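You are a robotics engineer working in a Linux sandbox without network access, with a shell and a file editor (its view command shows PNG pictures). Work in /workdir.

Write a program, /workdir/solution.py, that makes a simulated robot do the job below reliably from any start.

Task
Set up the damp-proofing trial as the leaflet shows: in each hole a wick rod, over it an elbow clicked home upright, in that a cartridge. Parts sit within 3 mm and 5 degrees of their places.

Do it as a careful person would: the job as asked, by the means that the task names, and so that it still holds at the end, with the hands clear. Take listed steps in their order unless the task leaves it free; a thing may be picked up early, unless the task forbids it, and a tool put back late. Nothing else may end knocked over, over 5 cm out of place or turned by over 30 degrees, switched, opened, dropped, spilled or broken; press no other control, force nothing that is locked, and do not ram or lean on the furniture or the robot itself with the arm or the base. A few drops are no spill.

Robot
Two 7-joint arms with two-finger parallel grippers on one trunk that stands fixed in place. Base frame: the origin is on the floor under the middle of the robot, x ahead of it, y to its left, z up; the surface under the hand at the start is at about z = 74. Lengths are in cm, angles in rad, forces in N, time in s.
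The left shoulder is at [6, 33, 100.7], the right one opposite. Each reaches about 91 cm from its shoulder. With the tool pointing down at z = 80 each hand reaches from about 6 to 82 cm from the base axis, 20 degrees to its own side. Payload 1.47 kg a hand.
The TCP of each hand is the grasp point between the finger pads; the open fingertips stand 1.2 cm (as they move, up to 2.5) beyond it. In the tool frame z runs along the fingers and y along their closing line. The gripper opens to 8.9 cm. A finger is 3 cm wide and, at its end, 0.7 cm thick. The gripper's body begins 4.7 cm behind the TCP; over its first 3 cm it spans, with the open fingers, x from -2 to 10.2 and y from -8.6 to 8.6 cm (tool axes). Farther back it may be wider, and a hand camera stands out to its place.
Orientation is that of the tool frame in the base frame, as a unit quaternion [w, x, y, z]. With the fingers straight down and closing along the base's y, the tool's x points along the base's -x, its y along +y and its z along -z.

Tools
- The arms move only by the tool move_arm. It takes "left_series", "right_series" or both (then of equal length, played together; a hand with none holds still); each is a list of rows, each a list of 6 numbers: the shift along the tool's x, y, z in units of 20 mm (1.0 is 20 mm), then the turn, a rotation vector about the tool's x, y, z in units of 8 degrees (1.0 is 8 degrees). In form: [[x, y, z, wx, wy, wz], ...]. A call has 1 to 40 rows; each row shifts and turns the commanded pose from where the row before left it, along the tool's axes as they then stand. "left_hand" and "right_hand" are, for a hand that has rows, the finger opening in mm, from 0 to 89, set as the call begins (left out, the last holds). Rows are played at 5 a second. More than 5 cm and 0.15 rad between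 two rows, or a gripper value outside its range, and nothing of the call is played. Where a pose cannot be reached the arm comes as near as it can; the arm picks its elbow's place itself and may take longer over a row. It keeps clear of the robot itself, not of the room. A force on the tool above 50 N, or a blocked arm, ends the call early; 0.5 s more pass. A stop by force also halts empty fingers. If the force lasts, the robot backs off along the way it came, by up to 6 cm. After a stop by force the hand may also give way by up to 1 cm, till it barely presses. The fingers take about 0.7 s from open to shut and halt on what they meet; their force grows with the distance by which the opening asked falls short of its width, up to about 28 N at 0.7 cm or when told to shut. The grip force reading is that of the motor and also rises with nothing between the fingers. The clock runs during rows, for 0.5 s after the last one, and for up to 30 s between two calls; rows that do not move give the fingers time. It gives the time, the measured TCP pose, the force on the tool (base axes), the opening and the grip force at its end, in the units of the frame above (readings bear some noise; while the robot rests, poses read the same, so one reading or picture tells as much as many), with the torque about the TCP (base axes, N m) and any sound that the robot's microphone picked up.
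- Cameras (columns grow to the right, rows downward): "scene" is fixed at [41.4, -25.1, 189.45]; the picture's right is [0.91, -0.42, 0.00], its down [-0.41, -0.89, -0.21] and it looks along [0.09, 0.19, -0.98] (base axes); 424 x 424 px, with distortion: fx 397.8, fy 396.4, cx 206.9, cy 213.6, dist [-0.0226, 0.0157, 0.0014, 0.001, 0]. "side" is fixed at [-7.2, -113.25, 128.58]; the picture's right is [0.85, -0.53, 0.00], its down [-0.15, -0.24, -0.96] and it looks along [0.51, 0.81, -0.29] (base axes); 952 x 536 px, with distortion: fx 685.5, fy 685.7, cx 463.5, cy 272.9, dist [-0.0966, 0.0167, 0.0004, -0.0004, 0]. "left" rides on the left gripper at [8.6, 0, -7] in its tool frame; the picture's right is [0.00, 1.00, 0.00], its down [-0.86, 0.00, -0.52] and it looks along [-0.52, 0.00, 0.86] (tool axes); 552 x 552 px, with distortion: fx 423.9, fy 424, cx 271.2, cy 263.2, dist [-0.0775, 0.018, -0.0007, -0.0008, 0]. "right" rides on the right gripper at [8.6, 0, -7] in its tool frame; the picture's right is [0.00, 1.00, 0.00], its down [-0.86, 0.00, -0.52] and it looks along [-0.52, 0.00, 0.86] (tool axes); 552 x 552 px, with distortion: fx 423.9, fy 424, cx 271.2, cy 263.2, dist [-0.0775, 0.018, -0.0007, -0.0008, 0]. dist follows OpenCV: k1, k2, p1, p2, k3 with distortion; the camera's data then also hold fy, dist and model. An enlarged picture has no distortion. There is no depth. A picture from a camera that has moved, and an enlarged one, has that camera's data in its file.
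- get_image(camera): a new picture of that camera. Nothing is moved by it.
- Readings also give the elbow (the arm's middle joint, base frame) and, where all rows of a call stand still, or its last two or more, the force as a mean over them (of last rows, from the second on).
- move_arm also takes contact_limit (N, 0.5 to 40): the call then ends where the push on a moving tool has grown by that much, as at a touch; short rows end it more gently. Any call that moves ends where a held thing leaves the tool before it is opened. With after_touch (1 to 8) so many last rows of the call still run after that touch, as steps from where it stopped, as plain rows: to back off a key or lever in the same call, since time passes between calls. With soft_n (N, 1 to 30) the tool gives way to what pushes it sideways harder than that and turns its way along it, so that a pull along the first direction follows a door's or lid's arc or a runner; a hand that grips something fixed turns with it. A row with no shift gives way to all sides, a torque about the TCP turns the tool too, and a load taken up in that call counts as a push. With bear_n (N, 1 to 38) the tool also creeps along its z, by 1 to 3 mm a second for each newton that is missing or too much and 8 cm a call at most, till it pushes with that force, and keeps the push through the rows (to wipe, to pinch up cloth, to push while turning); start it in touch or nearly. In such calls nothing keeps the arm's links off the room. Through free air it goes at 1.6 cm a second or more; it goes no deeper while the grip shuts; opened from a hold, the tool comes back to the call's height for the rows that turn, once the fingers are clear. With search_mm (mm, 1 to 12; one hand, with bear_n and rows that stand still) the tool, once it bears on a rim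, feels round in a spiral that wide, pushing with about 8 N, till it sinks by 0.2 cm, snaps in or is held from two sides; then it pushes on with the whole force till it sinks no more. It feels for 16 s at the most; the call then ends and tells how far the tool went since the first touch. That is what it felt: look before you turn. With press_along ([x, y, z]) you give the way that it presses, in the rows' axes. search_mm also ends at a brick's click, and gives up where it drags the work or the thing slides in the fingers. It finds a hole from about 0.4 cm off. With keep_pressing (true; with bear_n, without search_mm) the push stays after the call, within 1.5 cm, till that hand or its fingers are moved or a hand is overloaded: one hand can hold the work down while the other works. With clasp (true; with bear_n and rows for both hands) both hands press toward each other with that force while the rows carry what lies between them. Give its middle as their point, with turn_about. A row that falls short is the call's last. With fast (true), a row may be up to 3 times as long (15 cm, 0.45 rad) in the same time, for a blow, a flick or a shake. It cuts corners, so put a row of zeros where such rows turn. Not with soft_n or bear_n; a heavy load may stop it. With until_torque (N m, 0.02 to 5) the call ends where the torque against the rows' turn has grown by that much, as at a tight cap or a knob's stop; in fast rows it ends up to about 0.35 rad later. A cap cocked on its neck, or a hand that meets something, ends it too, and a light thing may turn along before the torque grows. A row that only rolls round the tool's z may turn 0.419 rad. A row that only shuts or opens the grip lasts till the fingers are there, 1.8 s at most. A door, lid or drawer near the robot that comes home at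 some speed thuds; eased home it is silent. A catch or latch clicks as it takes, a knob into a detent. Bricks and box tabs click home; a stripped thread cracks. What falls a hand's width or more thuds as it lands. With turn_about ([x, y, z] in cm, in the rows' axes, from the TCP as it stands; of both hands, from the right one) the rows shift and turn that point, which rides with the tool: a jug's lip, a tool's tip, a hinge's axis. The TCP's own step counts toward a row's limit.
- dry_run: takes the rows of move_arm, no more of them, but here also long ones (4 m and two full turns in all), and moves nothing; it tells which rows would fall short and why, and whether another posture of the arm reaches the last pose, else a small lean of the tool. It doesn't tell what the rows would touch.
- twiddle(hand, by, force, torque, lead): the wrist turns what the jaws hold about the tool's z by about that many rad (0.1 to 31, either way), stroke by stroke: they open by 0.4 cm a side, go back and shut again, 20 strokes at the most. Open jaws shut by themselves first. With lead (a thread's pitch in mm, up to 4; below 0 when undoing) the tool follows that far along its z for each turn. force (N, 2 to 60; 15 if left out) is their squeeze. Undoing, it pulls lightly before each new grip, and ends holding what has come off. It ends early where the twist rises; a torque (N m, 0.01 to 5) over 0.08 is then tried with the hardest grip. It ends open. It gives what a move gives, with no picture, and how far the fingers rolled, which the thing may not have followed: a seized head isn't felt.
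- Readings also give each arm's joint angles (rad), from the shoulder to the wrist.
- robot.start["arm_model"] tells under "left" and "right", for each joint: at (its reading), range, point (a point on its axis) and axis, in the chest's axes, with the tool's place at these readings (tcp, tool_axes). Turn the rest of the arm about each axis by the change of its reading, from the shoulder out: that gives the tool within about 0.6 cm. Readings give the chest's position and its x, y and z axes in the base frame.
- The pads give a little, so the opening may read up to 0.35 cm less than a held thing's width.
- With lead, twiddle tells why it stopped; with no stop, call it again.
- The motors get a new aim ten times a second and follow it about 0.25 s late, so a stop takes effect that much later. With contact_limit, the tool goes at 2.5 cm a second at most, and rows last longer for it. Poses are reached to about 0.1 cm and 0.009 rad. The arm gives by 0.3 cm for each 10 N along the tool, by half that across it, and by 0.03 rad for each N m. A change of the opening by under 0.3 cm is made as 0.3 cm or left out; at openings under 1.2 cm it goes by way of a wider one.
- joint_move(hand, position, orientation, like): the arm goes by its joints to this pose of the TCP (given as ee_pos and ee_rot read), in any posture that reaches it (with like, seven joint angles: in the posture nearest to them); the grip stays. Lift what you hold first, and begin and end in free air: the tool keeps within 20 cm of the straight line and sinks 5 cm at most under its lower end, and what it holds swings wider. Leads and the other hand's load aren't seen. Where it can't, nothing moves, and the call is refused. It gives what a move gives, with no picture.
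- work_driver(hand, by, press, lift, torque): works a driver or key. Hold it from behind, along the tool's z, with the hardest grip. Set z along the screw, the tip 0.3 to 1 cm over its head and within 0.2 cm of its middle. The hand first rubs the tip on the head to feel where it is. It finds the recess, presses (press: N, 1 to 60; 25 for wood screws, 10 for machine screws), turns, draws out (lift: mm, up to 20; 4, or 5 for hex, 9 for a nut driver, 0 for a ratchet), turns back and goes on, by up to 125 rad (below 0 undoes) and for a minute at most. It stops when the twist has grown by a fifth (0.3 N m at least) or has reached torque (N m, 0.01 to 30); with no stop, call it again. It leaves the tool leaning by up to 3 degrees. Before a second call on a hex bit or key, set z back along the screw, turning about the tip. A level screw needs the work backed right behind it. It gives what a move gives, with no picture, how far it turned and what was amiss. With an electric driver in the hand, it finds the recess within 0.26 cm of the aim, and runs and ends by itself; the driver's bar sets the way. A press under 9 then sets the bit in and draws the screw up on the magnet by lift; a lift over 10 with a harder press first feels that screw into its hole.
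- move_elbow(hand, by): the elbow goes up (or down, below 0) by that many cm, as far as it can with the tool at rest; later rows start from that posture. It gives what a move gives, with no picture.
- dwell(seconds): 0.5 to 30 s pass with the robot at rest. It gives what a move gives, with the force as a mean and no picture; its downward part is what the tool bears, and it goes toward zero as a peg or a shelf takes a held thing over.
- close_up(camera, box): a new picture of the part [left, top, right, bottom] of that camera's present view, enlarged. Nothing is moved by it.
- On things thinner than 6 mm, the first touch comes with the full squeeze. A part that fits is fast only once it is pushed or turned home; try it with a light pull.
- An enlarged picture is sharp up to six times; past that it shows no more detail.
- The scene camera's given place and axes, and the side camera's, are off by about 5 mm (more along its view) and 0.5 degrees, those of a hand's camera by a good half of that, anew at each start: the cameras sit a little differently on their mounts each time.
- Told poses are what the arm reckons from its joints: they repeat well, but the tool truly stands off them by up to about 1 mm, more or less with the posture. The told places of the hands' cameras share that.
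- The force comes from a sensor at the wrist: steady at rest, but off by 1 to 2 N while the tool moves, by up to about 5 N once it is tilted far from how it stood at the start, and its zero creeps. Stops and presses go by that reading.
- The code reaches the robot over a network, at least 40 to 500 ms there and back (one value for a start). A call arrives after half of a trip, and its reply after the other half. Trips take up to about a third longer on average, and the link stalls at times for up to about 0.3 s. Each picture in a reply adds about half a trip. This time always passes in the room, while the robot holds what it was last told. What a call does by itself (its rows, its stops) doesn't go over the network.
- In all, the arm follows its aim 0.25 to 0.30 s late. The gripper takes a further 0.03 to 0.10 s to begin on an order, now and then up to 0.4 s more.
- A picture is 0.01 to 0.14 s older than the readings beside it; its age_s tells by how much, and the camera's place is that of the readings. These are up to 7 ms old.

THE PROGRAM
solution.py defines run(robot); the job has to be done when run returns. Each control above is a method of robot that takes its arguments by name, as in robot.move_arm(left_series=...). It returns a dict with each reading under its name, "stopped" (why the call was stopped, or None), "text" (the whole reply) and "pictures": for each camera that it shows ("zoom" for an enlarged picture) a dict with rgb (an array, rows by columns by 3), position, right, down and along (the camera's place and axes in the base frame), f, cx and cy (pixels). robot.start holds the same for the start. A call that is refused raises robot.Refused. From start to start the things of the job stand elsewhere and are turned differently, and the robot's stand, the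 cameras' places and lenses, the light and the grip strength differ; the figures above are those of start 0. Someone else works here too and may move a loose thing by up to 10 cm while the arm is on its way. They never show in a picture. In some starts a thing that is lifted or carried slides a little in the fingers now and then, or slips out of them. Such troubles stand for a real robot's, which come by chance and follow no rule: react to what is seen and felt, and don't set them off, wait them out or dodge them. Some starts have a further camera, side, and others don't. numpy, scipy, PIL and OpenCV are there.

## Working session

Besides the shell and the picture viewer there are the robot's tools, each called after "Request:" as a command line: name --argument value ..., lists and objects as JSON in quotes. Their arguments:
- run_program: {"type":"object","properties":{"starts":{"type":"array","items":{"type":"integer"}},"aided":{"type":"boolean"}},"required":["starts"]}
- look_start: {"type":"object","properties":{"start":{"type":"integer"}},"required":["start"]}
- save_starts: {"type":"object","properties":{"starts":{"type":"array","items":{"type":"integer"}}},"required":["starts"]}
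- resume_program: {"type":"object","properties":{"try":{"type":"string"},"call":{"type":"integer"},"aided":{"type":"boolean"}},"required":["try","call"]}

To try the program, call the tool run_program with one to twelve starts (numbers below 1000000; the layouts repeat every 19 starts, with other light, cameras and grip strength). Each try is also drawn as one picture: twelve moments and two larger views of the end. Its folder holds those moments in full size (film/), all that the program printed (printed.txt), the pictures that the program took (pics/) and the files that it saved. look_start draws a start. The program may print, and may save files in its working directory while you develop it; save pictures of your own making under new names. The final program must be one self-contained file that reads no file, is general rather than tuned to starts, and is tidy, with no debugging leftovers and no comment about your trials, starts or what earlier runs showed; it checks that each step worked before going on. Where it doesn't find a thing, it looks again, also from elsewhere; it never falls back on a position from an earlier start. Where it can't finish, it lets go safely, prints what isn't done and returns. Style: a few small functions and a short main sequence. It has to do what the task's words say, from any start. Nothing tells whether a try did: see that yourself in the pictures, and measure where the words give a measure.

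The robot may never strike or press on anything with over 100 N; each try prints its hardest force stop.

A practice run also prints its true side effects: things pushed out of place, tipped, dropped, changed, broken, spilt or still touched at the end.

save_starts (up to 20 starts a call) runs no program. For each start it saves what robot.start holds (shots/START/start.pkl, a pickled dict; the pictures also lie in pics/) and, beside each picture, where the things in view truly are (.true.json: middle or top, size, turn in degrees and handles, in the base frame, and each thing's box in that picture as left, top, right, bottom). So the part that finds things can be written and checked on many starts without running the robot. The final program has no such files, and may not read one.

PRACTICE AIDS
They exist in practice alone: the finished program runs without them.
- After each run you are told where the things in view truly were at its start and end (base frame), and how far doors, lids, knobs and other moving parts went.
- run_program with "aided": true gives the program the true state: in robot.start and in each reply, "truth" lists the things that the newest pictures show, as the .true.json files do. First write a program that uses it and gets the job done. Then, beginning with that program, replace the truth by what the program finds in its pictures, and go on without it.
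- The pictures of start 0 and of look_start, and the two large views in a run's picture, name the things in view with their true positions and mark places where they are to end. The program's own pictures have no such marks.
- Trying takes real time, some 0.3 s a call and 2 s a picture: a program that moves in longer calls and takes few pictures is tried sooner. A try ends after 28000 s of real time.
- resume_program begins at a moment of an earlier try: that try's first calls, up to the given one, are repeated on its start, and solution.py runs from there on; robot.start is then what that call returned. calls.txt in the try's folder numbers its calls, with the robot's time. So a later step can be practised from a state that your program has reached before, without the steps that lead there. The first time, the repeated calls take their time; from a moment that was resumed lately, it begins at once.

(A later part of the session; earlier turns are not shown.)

```bash
cd /workdir && cat src/g_plan.py src/h_moves.py
```

```text
# ---------------------------------------------------------------- planning

HOVER, LIFT, SAG = 7.0, 2.5, 2.2


def back_off(pose, by):
    return pose @ shift(z=-by)


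def crossings(bench, start, goal, ignore):
    """Ways over the table as their costs and bends; short ones over the bare top cost least."""
    (x0, y0, _), (x1, y1, _) = place(inverse(bench.wall), [start[:3, 3], goal[:3, 3]])
    end, clutter, rated = np.copysign(36, y0), bench.clutter(ignore), []
    ways = [[], [((x0 + x1) / 2 - 12, (y0 + y1) / 2)], [(x0, y1)], [(x1, y0)]]
    for lane in (-10, -15, -21):
        ways += [[(lane, y1)], [(lane, y0), (lane, y1)], [(x0, end), (lane, end), (lane, y1)]]
    for way in ways:
        corners = place(bench.wall, [(x, y, 0) for x, y in [(x0, y0), *way, (x1, y1)]])[:, :2]
        heights = ndimage.map_coordinates(clutter, (dotted(corners, 1.0) - GROUND[0, 0]).T, order=0)
        rated.append((np.sum(0.1 + 0.06 * heights), corners[1:-1]))
    return rated[:2] + sorted(rated[2:], key=lambda pair: pair[0])[:4]


def routes(bench, arm, start, goal, skin, ignore=(), last_joint=None):
    """Clear ways between two poses, the low, short and safe ones first."""
    if bench.room([goal], skin, ignore) < 0.1:
        return
    turns = arm.whole_turns(start, goal, last_joint)
    tight = min(1.0, bench.room([start, goal], skin, ignore) - 0.1)
    overhung = bench.room(between(start, raised(start, 8), 1.0), skin, ignore) < tight
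    options = itertools.product((0, 2.5, 5, 8, 12, 16, 20, 24), crossings(bench, start, goal, ignore))
    options = sorted(options, key=lambda option: option[0] + option[1][0])
    for out, (rise, (_, bends)) in itertools.product([start, frame(-6 * bench.wall[:3, 0]) @ start][:1 + overhung], options):
        height = max(start[2, 3], goal[2, 3]) + rise
        first, last = [arm.within_reach(raised(pose, height - pose[2, 3])) for pose in (out, goal)]
        across = between(first, last, roll=turns, bends=[(*bend, height) for bend in bends])
        ends = between(start, out, 1.0)[:-1] + between(out, first, 2.0), between(last, goal, 2.0)
        if (max(map(arm.stretch, across)) < MAX_STRETCH and bench.room(across, skin, ignore) > 1.0
                and bench.room(ends[0] + ends[1], skin, ignore) > tight
                and bench.room([raised(pose, -SAG) for pose in across], skin, ignore) > 0):
            yield ends[0] + [first] + across + [last] + ends[1]


class Stance:
    """The hand at one end of a move; turn tells which way round it holds a part that looks the same both ways."""

    def __init__(self, bench, arm, grip, turn, pose, passes, ignore):
        self.bench, self.arm, self.grip, self.turn, self.pose = bench, arm, grip, turn, pose
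        self.passes, self.ignore, self.winding, self.misses = passes, ignore, arm.winding(pose), 0
        failures = sum(other.arm is arm and distance(other.pose, pose) < 1.5 and angle(other.pose, pose) < 40
                       for other in bench.failures)
        self.cost = arm.strain(pose) + (0.3 * failures if failures < 2 else np.inf)

    def opening(self):
        """How wide the fingers have room to open; None if the hand has no room or reach."""
        poses, width = self.passes(), self.grip.width
        if max(map(self.arm.stretch, poses)) > MAX_STRETCH + 0.5:
            return None
        shut = self.bench.room([self.pose], hand_skin(width), self.ignore)
        for opening, margin in ((width + 2.0, min(0.55, shut - 0.05)), (width + 1.0, 0.25), (width + 0.7, 0.1)):
            if shut > 0.25 and self.bench.room(poses, hand_skin(round(opening, 1)), self.ignore) > margin:
                return opening if self.arm.posture(self.pose) is not None else None
        return None


class Goal:
    """Where a part is to go: to a pose on the table, or into a hole of the wall."""

    def __init__(self, bench, kind, pose=None, hole=None):
        self.bench, self.kind, self.table_pose, self.hole = bench, kind, pose, hole

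    @property
    def pose(self):
        return self.table_pose if self.hole is None else self.bench.wall @ HOLES[self.hole] @ self.kind.seat

    @property
    def way_in(self):
        return np.array([0, 0, -LIFT]) if self.hole is None else self.bench.wall[:3, :3] @ self.kind.way_in

    @property
    def direction(self):
        return self.way_in / np.linalg.norm(self.way_in)

    def ready(self, hand):
        """The hand's pose just before the part goes in."""
        return frame(-self.way_in) @ hand

    def deepest(self, hand):
        """The hand's pose with the part home, or as far in as the fingers may go."""
        if self.hole is None or self.kind is not rod:
            return hand
        tips = place(inverse(self.bench.wall) @ hand, hand_skin(1.2))
        return frame(-self.direction * max(0, tips[tips[:, 2] < 14.5, 0].max() + 0.5)) @ hand

    def passes(self, hand):
        end = self.deepest(hand)
        return between(self.ready(hand), end) + [self.ready(hand), back_off(end, 4)]

    def stances(self, arm, grip, ignore):
        ignore = ignore + [thing for thing in self.bench.things if self.hole is not None and thing.hole == self.hole]
        turns = self.kind.turns if self.kind is cartridge else [frame()]
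        hands = [self.pose @ turn @ grip.pose for turn in turns]
        stances = [Stance(self.bench, arm, grip, turn, self.deepest(hand), functools.partial(self.passes, hand), ignore)
                   for turn, hand in zip(turns, hands)]
        return [stance for stance in stances if np.isfinite(stance.cost)]


class Move:
    """One arm's way of taking a thing to a goal."""

    def __init__(self, thing, goal, pick, drop, cost):
        self.thing, self.goal, self.pick, self.drop, self.cost = thing, goal, pick, drop, cost
        self.bench, self.arm, self.grip, self.kind = pick.bench, pick.arm, pick.grip, thing.kind
        self.held = inverse(self.grip.pose)

    def skin(self):
        """The hand's skin together with that of the part it holds."""
        return np.vstack([hand_skin(self.grip.width), place(self.held, self.kind.skin)])

    def target(self):
        """The part's last pose."""
        return self.goal.pose @ self.drop.turn

    def hand(self):
        """The hand's pose with the part at its goal."""
        return self.target() @ inverse(self.held)

    def in_hand(self):
        return -0.4 < self.arm.gap - self.grip.width < 0.3

    def works(self):
        if self.pick.misses > 1 or self.pick.opening is None or self.drop.opening is None:
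            return False
        start, end = raised(self.pick.pose, LIFT), self.goal.ready(self.hand())
        way = next(routes(self.bench, self.arm, start, end, self.skin(), self.drop.ignore), None)
        self.pick.misses += way is None
        return way is not None


def approach(pose):
    return [back_off(pose, by) for by in (0, 1.5, 3, 5, HOVER)]


def rescue_grips(bench, arms, thing):
    """Grips that suit the way a part lies, the best first; they only serve to lift it clear."""
    kind, grips = thing.kind, []
    for width, point, closings in kind.pinches:
        level = [closing for closing in closings @ thing.pose[:3, :3].T if abs(closing[2]) < 0.4]
        for closing, tilt, across in itertools.product(level, (0, -20, 20, -38, 38, -55, 55), (0, -1.2, 1.2)):
            axes = inverse(thing.pose) @ spin("z", heading(closing) - 90) @ spin("x", np.degrees(np.arcsin(closing[2])))
            grip = Grip(width, point, tilt, across, 0.15 + width / 6, axes=axes[:3, :3], final=False)
            hand, opened = thing.pose @ grip.pose, hand_skin(round(width + 0.7, 1))
            strain = min(arm.strain(hand) for arm in arms)
            room = bench.room(approach(hand)[:3], opened, [thing]) if np.isfinite(strain) else 0
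            if room > 0.1 and gaps(kind.shape, frame(), place(grip.pose, opened)).min() > 0.25:
                grip.cost = abs(across) / 4 + np.linalg.norm(point - kind.middle) / 4 + 3 * max(0, 0.8 - room)
                grips.append((grip.cost + strain, grip))
    return [grip for _, grip in sorted(grips, key=lambda pair: pair[0])[:24]]


def picks_of(bench, arms, thing, grips=None):
    """The ways to take hold of a thing, by arm and grip."""
    picks = {}
    for arm, grip in itertools.product(arms, thing.kind.grips if grips is None else grips):
        hands = [thing.pose @ turn @ grip.pose for turn in thing.kind.turns]
        stances = [Stance(bench, arm, grip, turn, hand, functools.partial(approach, hand), [thing])
                   for turn, hand in zip(thing.kind.turns, hands)]
        picks[arm, grip] = [stance for stance in stances if np.isfinite(stance.cost)]
    return picks


def best_move(picks, goal, favourite=None):
    """The easiest move that works, given the picks of each thing."""
    moves = []
    for thing in picks:
        for (arm, grip), stances in picks[thing].items():
            if stances and (grip.final or goal.hole is None):
                base = grip.cost + distance(thing.pose, goal.pose) / 80 + thing.setbacks + 0.3 * (arm is not favourite)
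                moves += [Move(thing, goal, pick, drop, base + pick.cost + drop.cost + abs(pick.winding - drop.winding) / 300)
                          for drop in goal.stances(arm, grip, [thing]) for pick in stances]
    return next((move for move in sorted(moves, key=lambda move: move.cost) if move.works()), None)


def in_the_way(bench, point, margin=0):
    """Whether something tall here would hinder the hands at the rods and the holes."""
    x, y, _ = place(inverse(bench.wall), point)
    return x < margin and abs(y) < 30 + margin


def free_spots(bench, thing, near, keep_off):
    """Places on the table, well apart, where a thing has room to stand; the handiest first."""
    column = np.array([(0, 0, z) for z in (2, 5, 9, 13)], float) + (0, 0, TABLE_Z)
    others = [other for other in bench.things if other is not thing]
    rated = []
    for x, y in itertools.product(np.arange(-24, 20, 2.0), np.arange(-60, 61, 2.0)):
        spot = place(bench.wall, (x, y, 0)) * (1, 1, 0)
        behind = x > -6 and abs(y) < 34
        if behind or bench.inland(spot) < 6 or keep_off and in_the_way(bench, spot, 1.5):
            continue
        if keep_off and any(other.kind in (rod, elbow) and other.hole is None
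                            and np.linalg.norm(other.middle()[:2] - spot[:2]) < 16 for other in others):
            continue
        room = min([gaps(other.kind.shape, other.pose, column + spot).min() for other in others
                    if np.linalg.norm(other.middle()[:2] - spot[:2]) < other.kind.size / 2 + 10] + [9.0])
        if room > 4:
            rated.append((np.linalg.norm(spot[:2] - near[:2]) - 4 * room - 2 * min(bench.inland(spot), 12), spot))
    spots = []
    for _, spot in sorted(rated, key=lambda pair: pair[0]):
        if all(np.linalg.norm(spot - other) > 5 for other in spots):
            spots.append(spot)
    return spots


def table_goals(bench, thing, spots, posture, yaws=(0,)):
    """Goals that leave a thing in a posture on one of these spots."""
    for spot, yaw in itertools.product(spots, yaws):
        turned = frame(turn=bench.wall[:3, :3]) @ spin("z", yaw) @ posture
        pose = frame(spot - turned[:3, :3] @ thing.kind.middle * (1, 1, 0)) @ turned
        if bench.room([raised(pose, 0.7)], thing.kind.skin, [thing]) > 1:
            yield Goal(bench, thing.kind, pose)


def move_aside(bench, arms, thing, onward=None, as_it_lies=False):
    """A move to a free spot: out of the way, or to where the thing can be taken on to a further goal."""
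    grips = rescue_grips(bench, arms, thing) if as_it_lies else None
    picks, home = {thing: picks_of(bench, arms, thing, grips)}, thing.pose
    if not any(stance.opening for stances in picks[thing].values() for stance in stances):
        return None
    near = thing.middle() if onward is None else place(onward.pose, (-12, 0, 0)) * 0.6 + thing.middle() * 0.4
    spots = free_spots(bench, thing, near, keep_off=onward is None)[:25]
    goals = (table_goals(bench, thing, spots[:12], thing.kind.nearest_posture(home), QUARTERS) if as_it_lies
             else table_goals(bench, thing, spots, thing.kind.postures[0]))
    for goal in goals:
        move = best_move(picks, goal)
        if move and onward is not None:
            thing.pose = goal.pose
            move = (best_move({thing: picks_of(bench, arms, thing)}, onward)
                    or as_it_lies and move_aside(bench, arms, thing, onward)) and move
            thing.pose = home
        if move:
            return move
    return None


def hemmed_in(bench, thing):
    """Whether a thing stands so near the wall that the parts on it would bar the way to it."""
    x, y, _ = place(inverse(bench.wall), thing.middle())
    return x > -12 and abs(y) < 29 and thing.setbacks < 4


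def moves_toward(bench, arms, goal, favourite):
    """Moves that put a part into a hole or prepare for that, the most urgent first; None for each that fails."""
    for thing in sorted(bench.loose(cartridge), key=lambda thing: thing.pose[1, 3]):
        if goal.kind is not cartridge and in_the_way(bench, thing.middle()) and thing.setbacks < 4:
            yield move_aside(bench, arms, thing) or move_aside(bench, arms, thing, as_it_lies=True)
    things = sorted(bench.loose(goal.kind), key=lambda thing: distance(thing.pose, goal.pose) + 80 * thing.setbacks)
    for group in ([thing for thing in things if hemmed_in(bench, thing) and goal.kind is not rod], things):
        yield best_move({thing: picks_of(bench, arms, thing) for thing in group}, goal, favourite)
        for thing in group:
            yield move_aside(bench, arms, thing, goal) or move_aside(bench, arms, thing, goal, as_it_lies=True)
    for thing, kind in itertools.product(things, PARTS):
        for other in bench.loose(kind):
            if kind is not goal.kind and np.linalg.norm(other.middle() - thing.middle()) < 15:
                yield move_aside(bench, arms, other)


# ---------------------------------------------------------------- getting about and looking

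FIRST_LOOKS = {"left": [((33, 45, 111), 0, -11), ((33, 16, 111), 0, -11), ((50, 35, 108), -20, -10)],
               "right": [((33, -42, 111), 0, -11), ((33, -13, 111), 0, -11), ((58, -25, 108), 0, -5)]}
FURTHER_LOOKS = [(16, -16), (16, 16), (14, -42), (14, 42), (-14, -45), (-14, -15), (-14, 15), (-14, 45),
                 (16, 0), (-5, -30), (-5, 0), (-5, 30), (28, -45), (28, 45)]


def aloft(bench, arm, pose, skin):
    """The pose, raised until the hand may swing over everything."""
    top = max([TABLE_Z + 14.5] + [place(thing.pose, thing.kind.skin)[:, 2].max() for thing in bench.things])
    return arm.within_reach(raised(pose, max(0, top + 6 - place(pose, skin)[:, 2].min())))


def drawn_back(bench, pose):
    """The pose, brought so far from the leaflet that no swing by the joints can reach that."""
    return frame(-bench.wall[:3, 0] * max(0, place(inverse(bench.wall), pose[:3, 3])[0] - 4)) @ pose


def clear_way(bench, arm, goal, skin, ignore=()):
    ways = routes(bench, arm, arm.aim, goal, skin, ignore, arm.read("joint angles")[6])
    return next(filter(arm.can_follow, itertools.islice(ways, 5)), None)


def travel(bench, arm, goal, skin=None, ignore=()):
    """Go along a clear way to a pose."""
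    way = clear_way(bench, arm, goal, arm.skin if skin is None else skin, ignore)
    insist(arm.follow(way) if way else "no clear way")


def fly(bench, arm, goal, skin=None, ignore=()):
    """Go up, and then by the joints to above a pose."""
    skin = arm.skin if skin is None else skin
    top, end = aloft(bench, arm, arm.aim, skin), aloft(bench, arm, goal, skin)
    start = drawn_back(bench, top)
    if distance(arm.aim, start) > 0.5:
        way = clear_way(bench, arm, start, skin, ignore)
        insist(arm.follow(way) if way else arm.follow(between(arm.aim, top) + between(top, start), contact_limit=12))
    arm.swing_to(drawn_back(bench, end))
    if distance(arm.aim, end) > 0.5:
        travel(bench, arm, end, skin, ignore)


def make_room(bench, arms, worker=None):
    """Take every arm but the working one to its rest."""
    for arm in arms:
        if arm is not worker and not arm.resting:
            fly(bench, arm, arm.rest_pose)


def survey(arms):
    """Look over the table with both hands; gives what stands there."""
    views = []
    for arm, other in zip(arms, arms[::-1]):
        other.swing_to(other.rest_pose)
        shots = []
        for look in FIRST_LOOKS[arm.name]:
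            arm.swing_to(hand_pose(*look))
            shots.append((arm.photograph(), arm.pose, arm.gap))
        arm.calibrate(shots)
        views += [arm.view(*shot) for shot in shots]
    wall = find_wall(views)
    if wall is None:
        raise Setback("the wall was not found")
    bench = Bench(wall, find_table(views))
    bench.observe(views)
    for thing in bench.things:
        thing.doubtful = thing.seen_from > 100
    return bench


def viewpoint(bench, arms, point, earlier):
    """The arm and the pose that give the best view of a point, from another side than some earlier views."""
    options = []
    for arm, yaw, tilt in itertools.product(arms, range(0, 360, 30), (-30, -15, 0, 15)):
        camera = hand_pose((0, 0, 0), yaw, tilt) @ arm.mount
        pose = hand_pose(point - camera[:3, 3] + camera[:3, 2] * 36 / camera[2, 2], yaw, tilt)
        pose = aloft(bench, arm, pose, hand_skin(8.9))
        x, y, z = place(inverse(pose @ arm.mount), point)
        eye = place(pose, arm.mount[:3, 3])
        cost = (arm.strain(pose) / 4 + 4 * (x ** 2 + y ** 2) / z ** 2 + z / 30 + 0.1 * arm.resting
                + max(0, 1.5 - bench.room([frame()], np.linspace(eye, point, 30)[:-5]))
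                + sum(max(0, 3 - np.linalg.norm(eye - view.pose[:3, 3]) / 10) for view in earlier)
                + distance(pose, drawn_back(bench, pose)) / 20 + 9 * (bench.room([pose], hand_skin(8.9)) < 3))
        options.append((cost, arm, pose))
    return min(options, key=lambda option: option[0])[1:]


def look_at(bench, arms, point, count=1):
    """Views of a point, all taken by one arm."""
    views, choice = [], arms
    for _ in range(count):
        arm, pose = viewpoint(bench, choice, point, views)
        with contextlib.suppress(Setback):
            make_room(bench, arms, arm)
            fly(bench, arm, pose)
            arm.jaws(8.9)
            views, choice = views + [arm.look()], [arm]
    return views


def study(bench, arms):
    """Look from three sides at parts that have turned up or moved, and at a patch of a missing part's colour."""
    def find(kind, point, thing=None):
        views = look_at(bench, arms, point, 3)
        if len(views) > 1:
            bench.locate(views, kind, point, thing)

    for thing in [thing for kind in PARTS for thing in bench.loose(kind) if thing.doubtful]:
        thing.doubtful = False
        find(thing.kind, thing.middle(), thing)
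    patches = [patch for patch in bench.patches if len(bench.all(patch[1])) < patch[1].count]
    if patches:
        find(*max(patches, key=lambda patch: patch[0])[1:])


def take_stock(bench, arms, near=None, thorough=False):
    """Look from further places for as long as a part is missing, first near where it was."""
    points = [place(bench.wall, (x, y, 3)) for x, y in FURTHER_LOOKS]
    if near is not None:
        points = sorted(points + [np.r_[near[:2], TABLE_Z + 3]], key=lambda point: np.linalg.norm(point[:2] - near[:2]))
    for point in points:
        bench.patches = []
        if thorough or bench.missing():
            bench.observe(look_at(bench, arms, point))
        study(bench, arms)


def gauge_wall(bench, arms, arm):
    """Measure the holes from close by, so that they are known the way this arm reckons."""
    views = []
    make_room(bench, arms, arm)
    for y in (-15 * arm.side, 0, 15 * arm.side):
        pose = arm.within_reach(bench.wall @ hand_pose((-8, y, 13), 0, 15))
        with contextlib.suppress(Setback):
            if not views:
                fly(bench, arm, pose)
                arm.jaws(8.9)
            travel(bench, arm, pose)
            views.append(arm.look())
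    for view, thing in itertools.product(views, bench.things):
        if place(inverse(bench.wall), thing.middle())[0] < 3:
            view.hidden |= view.cover(thing.kind.shape, thing.pose, 4)
    wall, share = fit([WALL] + MOUTHS, bench.wall, [(view, view.hidden) for view in views],
                      (0.3, 0.3, 0.2, 0.1, 0.1, 0.6)) if views else (None, 0)
    arm.wall = wall if share > 0.3 else bench.wall
```

```bash
cd /workdir && cat src/e_bench.py src/d_kinds.py
```

```text
# ---------------------------------------------------------------- what stands on the table

ON_TABLE, ANY_WAY = (1, 1, 0.02, 0.05, 0.05, 8), (1, 1, 1, 10, 10, 10)
Sight = collections.namedtuple("Sight", "pose match filled shown away")


class Thing:
    def __init__(self, kind, pose, seen_from=np.inf):
        self.kind, self.pose, self.seen_from = kind, pose, seen_from
        self.hole, self.match, self.setbacks, self.doubtful, self.propped = None, 1.0, 0, True, False

    def middle(self):
        return place(self.pose, self.kind.middle)


def overhead(views, colour, height):
    """A map of a colour on a level plane: one cell for each square centimetre of GROUND."""
    points = np.dstack([GROUND, np.full(GROUND.shape[:2], height)])
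    return sum(view.read(view.colours[colour] * ~view.hidden, view.project(points)) for view in views)


GROUND = np.dstack(np.meshgrid(np.arange(0, 121.0), np.arange(-100, 101.0), indexing="ij"))


def find_wall(views):
    """The pose of the middle of the wall's front foot, or None."""
    votes = np.minimum(*[np.clip(overhead(views, "red", z) - overhead(views, "teal", z), -1, 1)
                         for z in (TABLE_Z + 1, TABLE_Z + 13.5)])
    guesses = []
    for yaw in range(-45, 46, 3):
        stamp = np.zeros((61, 61), np.float32)
        footprint = place(spin("z", yaw), WALL[0].corners - (5, 0, 0))[:, 1::-1]
        cv2.fillConvexPoly(stamp, cv2.convexHull(np.round(0.96 * footprint + 30).astype(np.int32)), 1)
        score = cv2.filter2D(votes, -1, stamp / stamp.sum(), borderType=cv2.BORDER_CONSTANT)
        guesses.append((score.max(), *GROUND[np.unravel_index(score.argmax(), score.shape)], yaw))
    score, x, y, yaw = max(guesses)
    pose, share = fit([WALL], shift(x, y, TABLE_Z) @ spin("z", yaw) @ shift(-5), [(view, view.hidden) for view in views],
                      (3, 3, 0.01, 0.01, 0.01, 5), reaches=(20, 12, 8, 5, 3))
    return pose if score > 0.5 and share > 0.3 else None


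def find_table(views):
    """The outline of the table top."""
    teal = cv2.morphologyEx((overhead(views, "teal", TABLE_Z) > 0.7).astype(np.uint8), cv2.MORPH_OPEN, np.ones((5, 5)))
    count, labels, stats, middles = cv2.connectedComponentsWithStats(teal)
    ours = [n for n in range(1, count) if stats[n, cv2.CC_STAT_AREA] > 60 and abs(middles[n, 0] - 100) < 60]
    return cv2.convexHull(GROUND[np.isin(labels, ours)].astype(np.float32))


class Bench:
    """The wall, the table and every thing on it, kept up to date from pictures."""

    def __init__(self, wall, table):
        self.wall, self.table, self.things, self.patches, self.failures = wall, table, [], [], []

    def all(self, kind):
        return [thing for thing in self.things if thing.kind is kind]

    def loose(self, kind):
        return [thing for thing in self.all(kind) if thing.hole is None]

    def missing(self):
        return sum(max(0, kind.count - len(self.all(kind))) for kind in PARTS)

    def inland(self, point):
        """How far a point lies from the table's edge."""
        return cv2.pointPolygonTest(self.table, (float(point[0]), float(point[1])), True)

    def obstacles(self, ignore):
        standing = [(thing.kind.shape, thing.pose) for thing in self.things if thing not in ignore]
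        return standing + [(WALL, self.wall), (LEAFLET_STAND, self.wall)]

    def clutter(self, ignore):
        """A map over GROUND of the height of what a falling part would strike; beyond the table it counts as high."""
        heights = np.full(GROUND.shape[:2], 15, np.float32)
        solids = [place(pose, solid.corners) for shape, pose in self.obstacles(ignore) for solid in shape]
        for corners in [np.insert(self.table[:, 0], 2, TABLE_Z, 1)] + solids:
            outline = cv2.convexHull(np.round(corners[:, :2] - GROUND[0, 0]).astype(np.int32)[:, ::-1].copy())
            cv2.fillConvexPoly(heights, outline, float(min(15, corners[:, 2].max() - TABLE_Z)))
        return cv2.dilate(heights, np.ones((7, 7)))

    def room(self, poses, skin, ignore=()):
        """The least distance, up to 3 cm, between a moving skin and the wall or the things."""
        points, least = np.vstack([place(pose, skin) for pose in poses]), 3.0
        for shape, pose in self.obstacles(ignore):
            corners = place(pose, np.vstack([solid.corners for solid in shape]))
            near = points[np.all((points > corners.min(0) - least) & (points < corners.max(0) + least), 1)]
            if len(near):
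                least = min(least, gaps(shape, pose, near).min())
        return min(least, 2 * (points[:, 2].min() - TABLE_Z))

    def hiding(self, view, kind, pose, itself=None):
        """The pixels where something else stands in front of a thing."""
        eye, hidden = view.pose[:3, 3], view.hidden.copy()
        away = np.linalg.norm(place(pose, kind.middle) - eye)
        for other in self.things:
            nearer = np.linalg.norm(other.middle() - eye) < away or kind.colour == "wood"
            if other is not itself and other.kind.colour != "wood" and nearer:
                hidden |= view.cover(other.kind.shape, other.pose, 3)
        sight = eye + np.linspace(0.3, 0.93, 15)[:, None, None] * (place(pose, kind.skin[::3]) - eye)
        if gaps(WALL, self.wall, sight.reshape(-1, 3)).min() < -0.3:
            hidden |= view.cover(WALL, self.wall, 4)
        return hidden

    def examine(self, views, kind, pose, itself=None, freedom=ON_TABLE):
        """Fit a thing to pictures."""
        masked = [(view, self.hiding(view, kind, pose, itself)) for view in views]
        shown = max(view.read(~hidden, view.project(place(pose, kind.skin))[None]).mean() for view, hidden in masked)
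        if shown < 0.2:
            return Sight(pose, 0.0, 0.0, shown, np.inf)
        if kind is cartridge and freedom is ON_TABLE and pose[2, 2] > 0.99:
            freedom = (*freedom[:5], 0.01)
            if not (itself and itself.propped and pose is itself.pose):
                pose = raised(pose, TABLE_Z + RACK_FLOOR * self.carries(rack, pose[:3, 3]) - pose[2, 3])
        reaches = (16,) * (freedom is ANY_WAY) + (10, 6, 4, 3, 3)
        pose, share = fit([kind.shape], pose, masked, freedom, frame(place(pose, kind.middle)), reaches)
        filled = filling(masked, kind, pose)
        away = np.linalg.norm(place(pose, kind.middle) - views[0].pose[:3, 3]) / shown ** 2
        return Sight(pose, min(share * (1.5 if kind.colour == "wood" else 1), filled), filled, shown, away)

    def observe(self, views):
        """Follow the known things in pictures, forget those that are gone and add new ones."""
        for kind, view in itertools.product((rack, rest, cartridge, elbow, rod), views):
            for thing in self.loose(kind):
                if thing in self.things:
                    self.follow(view, thing)
            self.discover(view, kind)

    def follow(self, view, thing):
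        kind, sight = thing.kind, self.examine([view], thing.kind, thing.pose, thing)
        closer = sight.away < 1.2 * thing.seen_from
        if kind in PARTS and sight.shown > 0.8 and sight.match < (0.92 if closer else 0.4):
            evidence, girth = self.unexplained(view, kind, thing)
            girth *= view.cover(kind.shape, thing.pose)
            if girth.max() > kind.girth:
                sight = self.identify(view, kind, girth, evidence, max(0.62, sight.match + 0.05), thing) or sight
        moved = gaps(kind.shape, thing.pose, place(sight.pose, kind.skin)).max() > 0.8
        if sight.match > 0.6 and (closer or sight.shown > 0.9 and moved):
            thing.pose, thing.seen_from, thing.doubtful = sight.pose, sight.away, thing.doubtful or moved
            for double in self.overlapping(kind, thing.pose, thing):
                self.things.remove(double)
        if sight.shown > 0.6:
            thing.match = sight.match
            gone = sight.match < 0.4 and sight.filled < (0.6 if sight.shown > 0.85 else 0.3)
            if gone or not (thing.propped or self.possible(kind, thing.pose)):
                self.things.remove(thing)

    def unexplained(self, view, kind, itself=None):
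        """How well each pixel shows a kind's colour with no known thing there, and how deep it lies in such a patch."""
        known = view.hidden | view.cover(LEAFLET_STAND, self.wall, 3)
        for thing in self.things:
            if thing is not itself and (thing.kind.colour != "wood" or kind.colour == "wood"):
                known |= view.cover(thing.kind.shape, thing.pose, 3)
        colour = view.colours[kind.colour]
        evidence = (colour - view.colours["teal"] if kind.colour == "wood" else 2 * colour - 1) * ~known
        return evidence, cv2.distanceTransform((evidence > 0.2).astype(np.uint8), cv2.DIST_L2, 3) * self.pixel_size(view)

    def discover(self, view, kind):
        """Try to explain each patch of a kind's colour that no known thing accounts for."""
        evidence, girth = self.unexplained(view, kind)
        for _ in range(12):
            if girth.max() < kind.girth:
                break
            sight = self.identify(view, kind, girth, evidence, 0.62 if len(self.all(kind)) < kind.count else 0.8)
            seed = cv2.minMaxLoc(girth)[3]
            spot = view.spot(seed, TABLE_Z + 3)
            if not sight and kind in PARTS and self.inland(spot) > 0.5:
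                self.patches.append((girth.max() / kind.girth, kind, spot))
            cv2.circle(girth, seed, int(max(2.0, 2 * kind.girth) / self.pixel_size(view)[seed[::-1]]), 0, -1)
            if sight:
                self.things.append(Thing(kind, sight.pose, sight.away))
                explained = view.cover(kind.shape, sight.pose, 3)
                evidence[explained], girth[explained] = 0, 0

    def pixel_size(self, view):
        """The width of each pixel on the table, in cm; nothing where it does not show the table."""
        if view.sizes is None:
            rows, columns = np.indices(view.hidden.shape)
            fall = np.dstack([columns, rows, np.ones_like(rows)]) @ (view.pose[:3, :3] @ np.linalg.inv(view.lens))[2]
            sizes = (view.pose[2, 3] - TABLE_Z) / np.maximum(-fall, 0.05) / view.lens[0, 0]
            points = [(*corner, z) for corner in self.table[:, 0] for z in (TABLE_Z, TABLE_Z + 10)]
            over_table = view.cover([Solid(frame(), points, (0, 0, 0), 0, None)], frame())
            view.sizes = (sizes * (sizes < 0.2) * over_table).astype(np.float32)
        return view.sizes

    def identify(self, view, kind, girth, evidence, needed, itself=None):
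        """The sight of a thing that best explains the thickest patch, if any matches well enough."""
        best, guesses = None, guess_poses(view, kind, np.array(cv2.minMaxLoc(girth)[3]), evidence)
        for pose in itertools.islice(filter(functools.partial(self.possible, kind), guesses), 4):
            sight = self.examine([view], kind, pose, itself)
            plausible = self.possible(kind, sight.pose) and not self.overlapping(kind, sight.pose, itself)
            if sight.match > needed and sight.shown > (0.3 if kind is cartridge else 0.55) and plausible:
                best, needed = sight, sight.match + 0.05
        return best

    def locate(self, views, kind, near, itself=None):
        """Find a part near a point from several views, however it may lie; forget one that is not there."""
        def best_of(poses, freedom):
            return max([self.examine(views, kind, pose, itself, freedom) for pose in poses], key=lambda sight: sight.match)

        known = [itself.pose] if itself else []
        guesses = known + carve_poses(views, [self.unexplained(view, kind, itself)[0] for view in views], kind, near)
        if not guesses:
            return
        free, thing = best_of(guesses, ANY_WAY), itself or Thing(kind, None)
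        resting = best_of(known * (not thing.propped) + [kind.levelled(free.pose)], ON_TABLE)
        propped = resting.match < free.match - 0.07
        pose, match = (grounded(kind, free.pose), free.match) if propped else resting[:2]
        if match > 0.6 and not self.overlapping(kind, pose, itself):
            thing.pose, thing.seen_from, thing.doubtful, thing.propped = pose, 36.0, False, propped
            self.things += [thing] * (itself is None)
        elif itself and match < 0.45 and free.shown > 0.5:
            self.things.remove(itself)

    def overlapping(self, kind, pose, itself=None):
        """The known things of a kind that already fill some of this room."""
        near = [other for other in self.loose(kind) if other is not itself and distance(other.pose, pose) < kind.size]
        return [other for other in near if gaps(kind.shape, other.pose, place(pose, kind.bulk)).min() < -0.3]

    def carries(self, kind, point):
        """Whether a point lies over a thing of this kind."""
        return any(gaps(kind.shape, thing.pose, [(*point[:2], TABLE_Z)]).min() < 0.5 for thing in self.all(kind))

    def possible(self, kind, pose):
        """Whether a thing could rest like this."""
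        middle, skin = place(pose, kind.middle), place(pose, kind.skin)
        if self.inland(middle) < 0.5 or gaps(WALL + LEAFLET_STAND, self.wall, skin).min() < -1:
            return False
        if kind is rod and self.all(rest):
            return self.carries(rest, middle) == (middle[2] > TABLE_Z + 1.3)
        return True


def filling(views, kind, pose):
    """How well a thing's outline is filled with its colours; the views come with their hidden pixels."""
    areas = [(view.colours, view.cover(kind.shape[:1], pose) & ~hidden) for view, hidden in views]

    def inside(name):
        return np.concatenate([colours[name][area] for colours, area in areas] + [[0]])

    if kind.colour == "wood":
        return np.mean(np.maximum(inside("wood"), inside("pale")) - inside("teal"))
    return min(inside(kind.colour).mean(), 1.5 * inside("grey").mean() if kind is cartridge else 1)


def grounded(kind, pose):
    """The pose, set onto the table if it nearly touches that."""
    above = min(place(pose, solid.corners)[:, 2].min() for solid in kind.shape) - TABLE_Z
    return raised(pose, -above) if above < 0.55 else pose


def guess_poses(view, kind, seed, evidence):
    """Resting poses of a thing that cover a pixel, those that agree best with the evidence first."""
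    away = np.linalg.norm(view.spot(seed, TABLE_Z + kind.middle[2]) - view.pose[:3, 3])
    scale = 44 * away / (kind.size * view.lens[0, 0])
    lens = np.float32([[scale, 0, 64 - scale * seed[0]], [0, scale, 64 - scale * seed[1]]])
    window = cv2.warpAffine(cv2.GaussianBlur(evidence, (0, 0), 0.4 / scale), lens, (129, 129))
    guesses = []
    for resting in kind.restings:
        middle, pixel = place(resting, kind.middle), seed
        for _ in range(2):
            pose, stamp = frame(view.spot(pixel, middle[2]) - middle) @ resting, np.zeros((65, 65), np.float32)
            for solid in kind.shape:
                corners = 8 * (scale * (view.project(place(pose, solid.corners)) - pixel) + 32)
                cv2.fillConvexPoly(stamp, cv2.convexHull(corners.astype(np.int32)), 1, shift=3)
            score = cv2.matchTemplate(window, stamp, cv2.TM_CCORR) - 1e4 * (1 - stamp[::-1, ::-1])
            pixel = seed + (np.array(cv2.minMaxLoc(score)[3]) - 32) / scale
        guesses.append((-score.max(), frame(view.spot(pixel, middle[2]) - middle) @ resting))
    return [pose for _, pose in sorted(guesses, key=lambda guess: guess[0])]


def carve_poses(views, evidences, kind, near):
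    """Poses of a part that best fill the room which shows its colour in all views."""
    origin, count = np.r_[near[:2] - 14, TABLE_Z], (71, 71, 52)
    cells = origin + 0.4 * np.indices(count).reshape(3, count[0], -1).transpose(1, 2, 0)
    votes = sum(view.read(evidence, view.project(cells)) for view, evidence in zip(views, evidences)).reshape(count)
    labels, found = ndimage.label(votes > 1.3)
    if not found:
        return []
    lump = labels == 1 + np.bincount(labels.ravel())[1:].argmax()
    votes = ndimage.gaussian_filter(votes, 1)
    body = np.vstack([solid.skin(1.5) for solid in kind.shape if solid.colour == kind.colour])
    spokes = (body - body.mean(0)) @ kind.attitudes.transpose(0, 2, 1)
    centres = np.argwhere(lump).mean(0) + list(itertools.product((-2, 0, 2), repeat=3))
    scores = np.array([ndimage.map_coordinates(votes, (centre + spokes / 0.4).T, order=0, cval=-3).mean(0) for centre in centres])
    return [frame(origin + 0.4 * centres[scores[:, n].argmax()], kind.attitudes[n]) @ frame(-body.mean(0))
            for n in np.argsort(-scores.max(0))[:14]]


# ---------------------------------------------------------------- the kinds of things

class Kind:
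    """What is known beforehand about one kind of thing."""

    def __init__(self, name, shape, colour, girth, postures):
        self.name, self.shape, self.colour, self.girth, self.count = name, shape, colour, girth, 1
        self.skin = np.vstack([solid.skin(1.0) for solid in shape])
        self.middle = (self.skin.min(0) + self.skin.max(0)) / 2
        self.bulk = np.vstack([self.skin, 0.7 * self.middle + 0.3 * self.skin])
        self.size = np.ptp(self.skin, axis=0).max()
        self.postures = [shift(z=TABLE_Z) @ posture for posture, _ in postures]
        self.restings = [shift(z=TABLE_Z) @ spin("z", yaw) @ posture for posture, yaws in postures for yaw in yaws]


class Part(Kind):
    """A kind of thing that goes into the wall: where it sits, from where it comes and how it may be held."""

    def __init__(self, name, shape, girth, postures, rolls, seat, way_in, turns, force, slack, back, grips, pinches):
        super().__init__(name, shape, shape[0].colour, girth, postures)
        self.count, self.seat, self.way_in, self.grips = len(HOLES), seat, np.array(way_in, float), grips
        self.force, self.slack, self.back, self.pinches = force, slack, back, pinches
        self.turns = [spin("z", yaw) for yaw in turns]
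        slants = Rotation.from_euler("yz", list(itertools.product(range(-84, 85, 12), FULL_TURN)), degrees=True).as_matrix()
        self.attitudes = np.vstack([slants @ roll[:3, :3] for roll in rolls])

    def nearest_posture(self, pose):
        """The posture on the bare table that is most like a pose."""
        return max(self.postures, key=lambda posture: max((posture @ turn)[2, :3] @ pose[2, :3] for turn in self.turns))

    def levelled(self, pose):
        """The pose on the bare table that is most like a pose."""
        posture = self.nearest_posture(pose)
        level = spin("z", heading(pose[:3, :3] @ posture[0, :3])) @ posture
        return frame((place(pose, self.middle) - place(level, self.middle)) * (1, 1, 0)) @ level


class Grip:
    """A point between the fingertips, laid on a point of the part; across is its place along their width."""

    def __init__(self, width, point, tilt, across=0.0, deeper=0.0, yaw=0.0, axes=None, cost=0.0, final=True):
        self.width, self.cost, self.final = width, cost, final
        self.pose = frame(point, axes) @ hand_pose(yaw=yaw, tilt=tilt) @ shift(across, 0, deeper - fingertip(width))


HALF_TURN, FULL_TURN, QUARTERS = range(0, 180, 6), range(0, 360, 15), range(0, 360, 90)
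ROUND_X, ROUND_Z = np.c_[np.zeros(24), circle(24)], np.c_[circle(24), np.zeros(24)]
FLAT_Y, FLAT_Z = ROUND_X[::12], ROUND_X[6::12]
rack = Kind("rack", RACK, "wood", 1.8, [(frame(), HALF_TURN)])
rest = Kind("wick rest", REST, "wood", 1.0, [(frame(), HALF_TURN)])
rod = Part(
    "wick rod", ROD, 0.4, [(shift(z=0.6), HALF_TURN), (shift(z=2.0), HALF_TURN)], [frame()],
    seat=shift(2.92), way_in=(10.8, 0, 0), turns=(0, 180), force=10, slack=0.5, back=(-5.7, 0, 0),
    grips=[Grip(1.2, (x, 0, z), tilt, 1.49, cost=cost + abs(x - 0.6) / 4, final=x + 0.6 * (tilt == 0) < 1)
           for z, tilt, cost in ((-0.75, 4, 0), (-0.35, 12, 0.1), (-0.36, 0, 0.5))
           for x in (0.6, 0.9, 0.1, -1, -2.5, -3.9)],
    pinches=[(1.2, (x, 0, 0), ROUND_X) for x in (0, -2, 2, -3.5, 3.5, -5, 5)])
elbow = Part(
    "elbow", ELBOW, 0.8, [(shift(z=1.175), FULL_TURN), (shift(z=1.2) @ spin("x", 87), FULL_TURN),
                          (shift(z=1.2) @ spin("x", -87), FULL_TURN), (shift(z=1.3) @ spin("y", -90), FULL_TURN)],
    [spin("x", roll) for roll in range(0, 360, 20)],
    seat=shift(-4.65), way_in=(6.2, 0, 0), turns=(0,), force=34, slack=0.7, back=(-1.35, 0, -0.3),
    grips=[Grip(2.35, (4.1, 0, -0.7), 4, 1.49)]
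    + [Grip(2.7, (0, 0, 1.7), 0, yaw=yaw, cost=1, final=False) for yaw in range(0, 360, 30)]
    + [Grip(2.7, (0, 0, 2.5), tilt, yaw=yaw, cost=2, final=False) for yaw in (-90, 90) for tilt in (-45, 45)]
    + [Grip(2.35, (2.0, 0, 0.2), tilt, yaw=yaw, cost=2, final=False) for yaw, tilt in ((0, -45), (180, 45))],
    pinches=[(2.35, (x, y, z), closings) for x in (2.2, 3.2, 4.2) for aside in (-0.9, 0, 0.9)
             for y, z, closings in ((0, aside, FLAT_Y), (aside, 0, FLAT_Z))]
    + [(2.7, (0, 0, 2.2), ROUND_Z), (2.7, (0, 0, 3.4), ROUND_Z), (2.0, (5.4, 0, 0), ROUND_X)])
cartridge = Part(
    "cartridge", CARTRIDGE, 1.5, [(frame(), [0]), (shift(z=2.1) @ ALONG_X, FULL_TURN)], [ALONG_X],
    seat=shift(-4.65, 0, 1.2), way_in=(0, 0, -5.5), turns=FULL_TURN, force=34, slack=1.5, back=(0, 0, 14.5),
    grips=[Grip(4.2, (0, 0, height), tilt, deeper=1, cost=abs(tilt) / 60 + cost)
           for height, cost, tilts in ((11.7, 0, (0, 15, -15, 30, -33, 45, 60)), (9.0, 0.1, (45, 60)), (12.9, 0.6, (15, -15)))
           for tilt in tilts]
    + [Grip(4.2, (0, 0, 9), -60, deeper=1, cost=2, final=False)],
    pinches=[(4.2, (0, 0, height), ROUND_Z) for height in (6, 9, 11, 13.5)])
END_GRIP = Grip(1.2, (-3.9, 0, -0.6), 4, 1.49)
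PARTS = (rod, elbow, cartridge)
```

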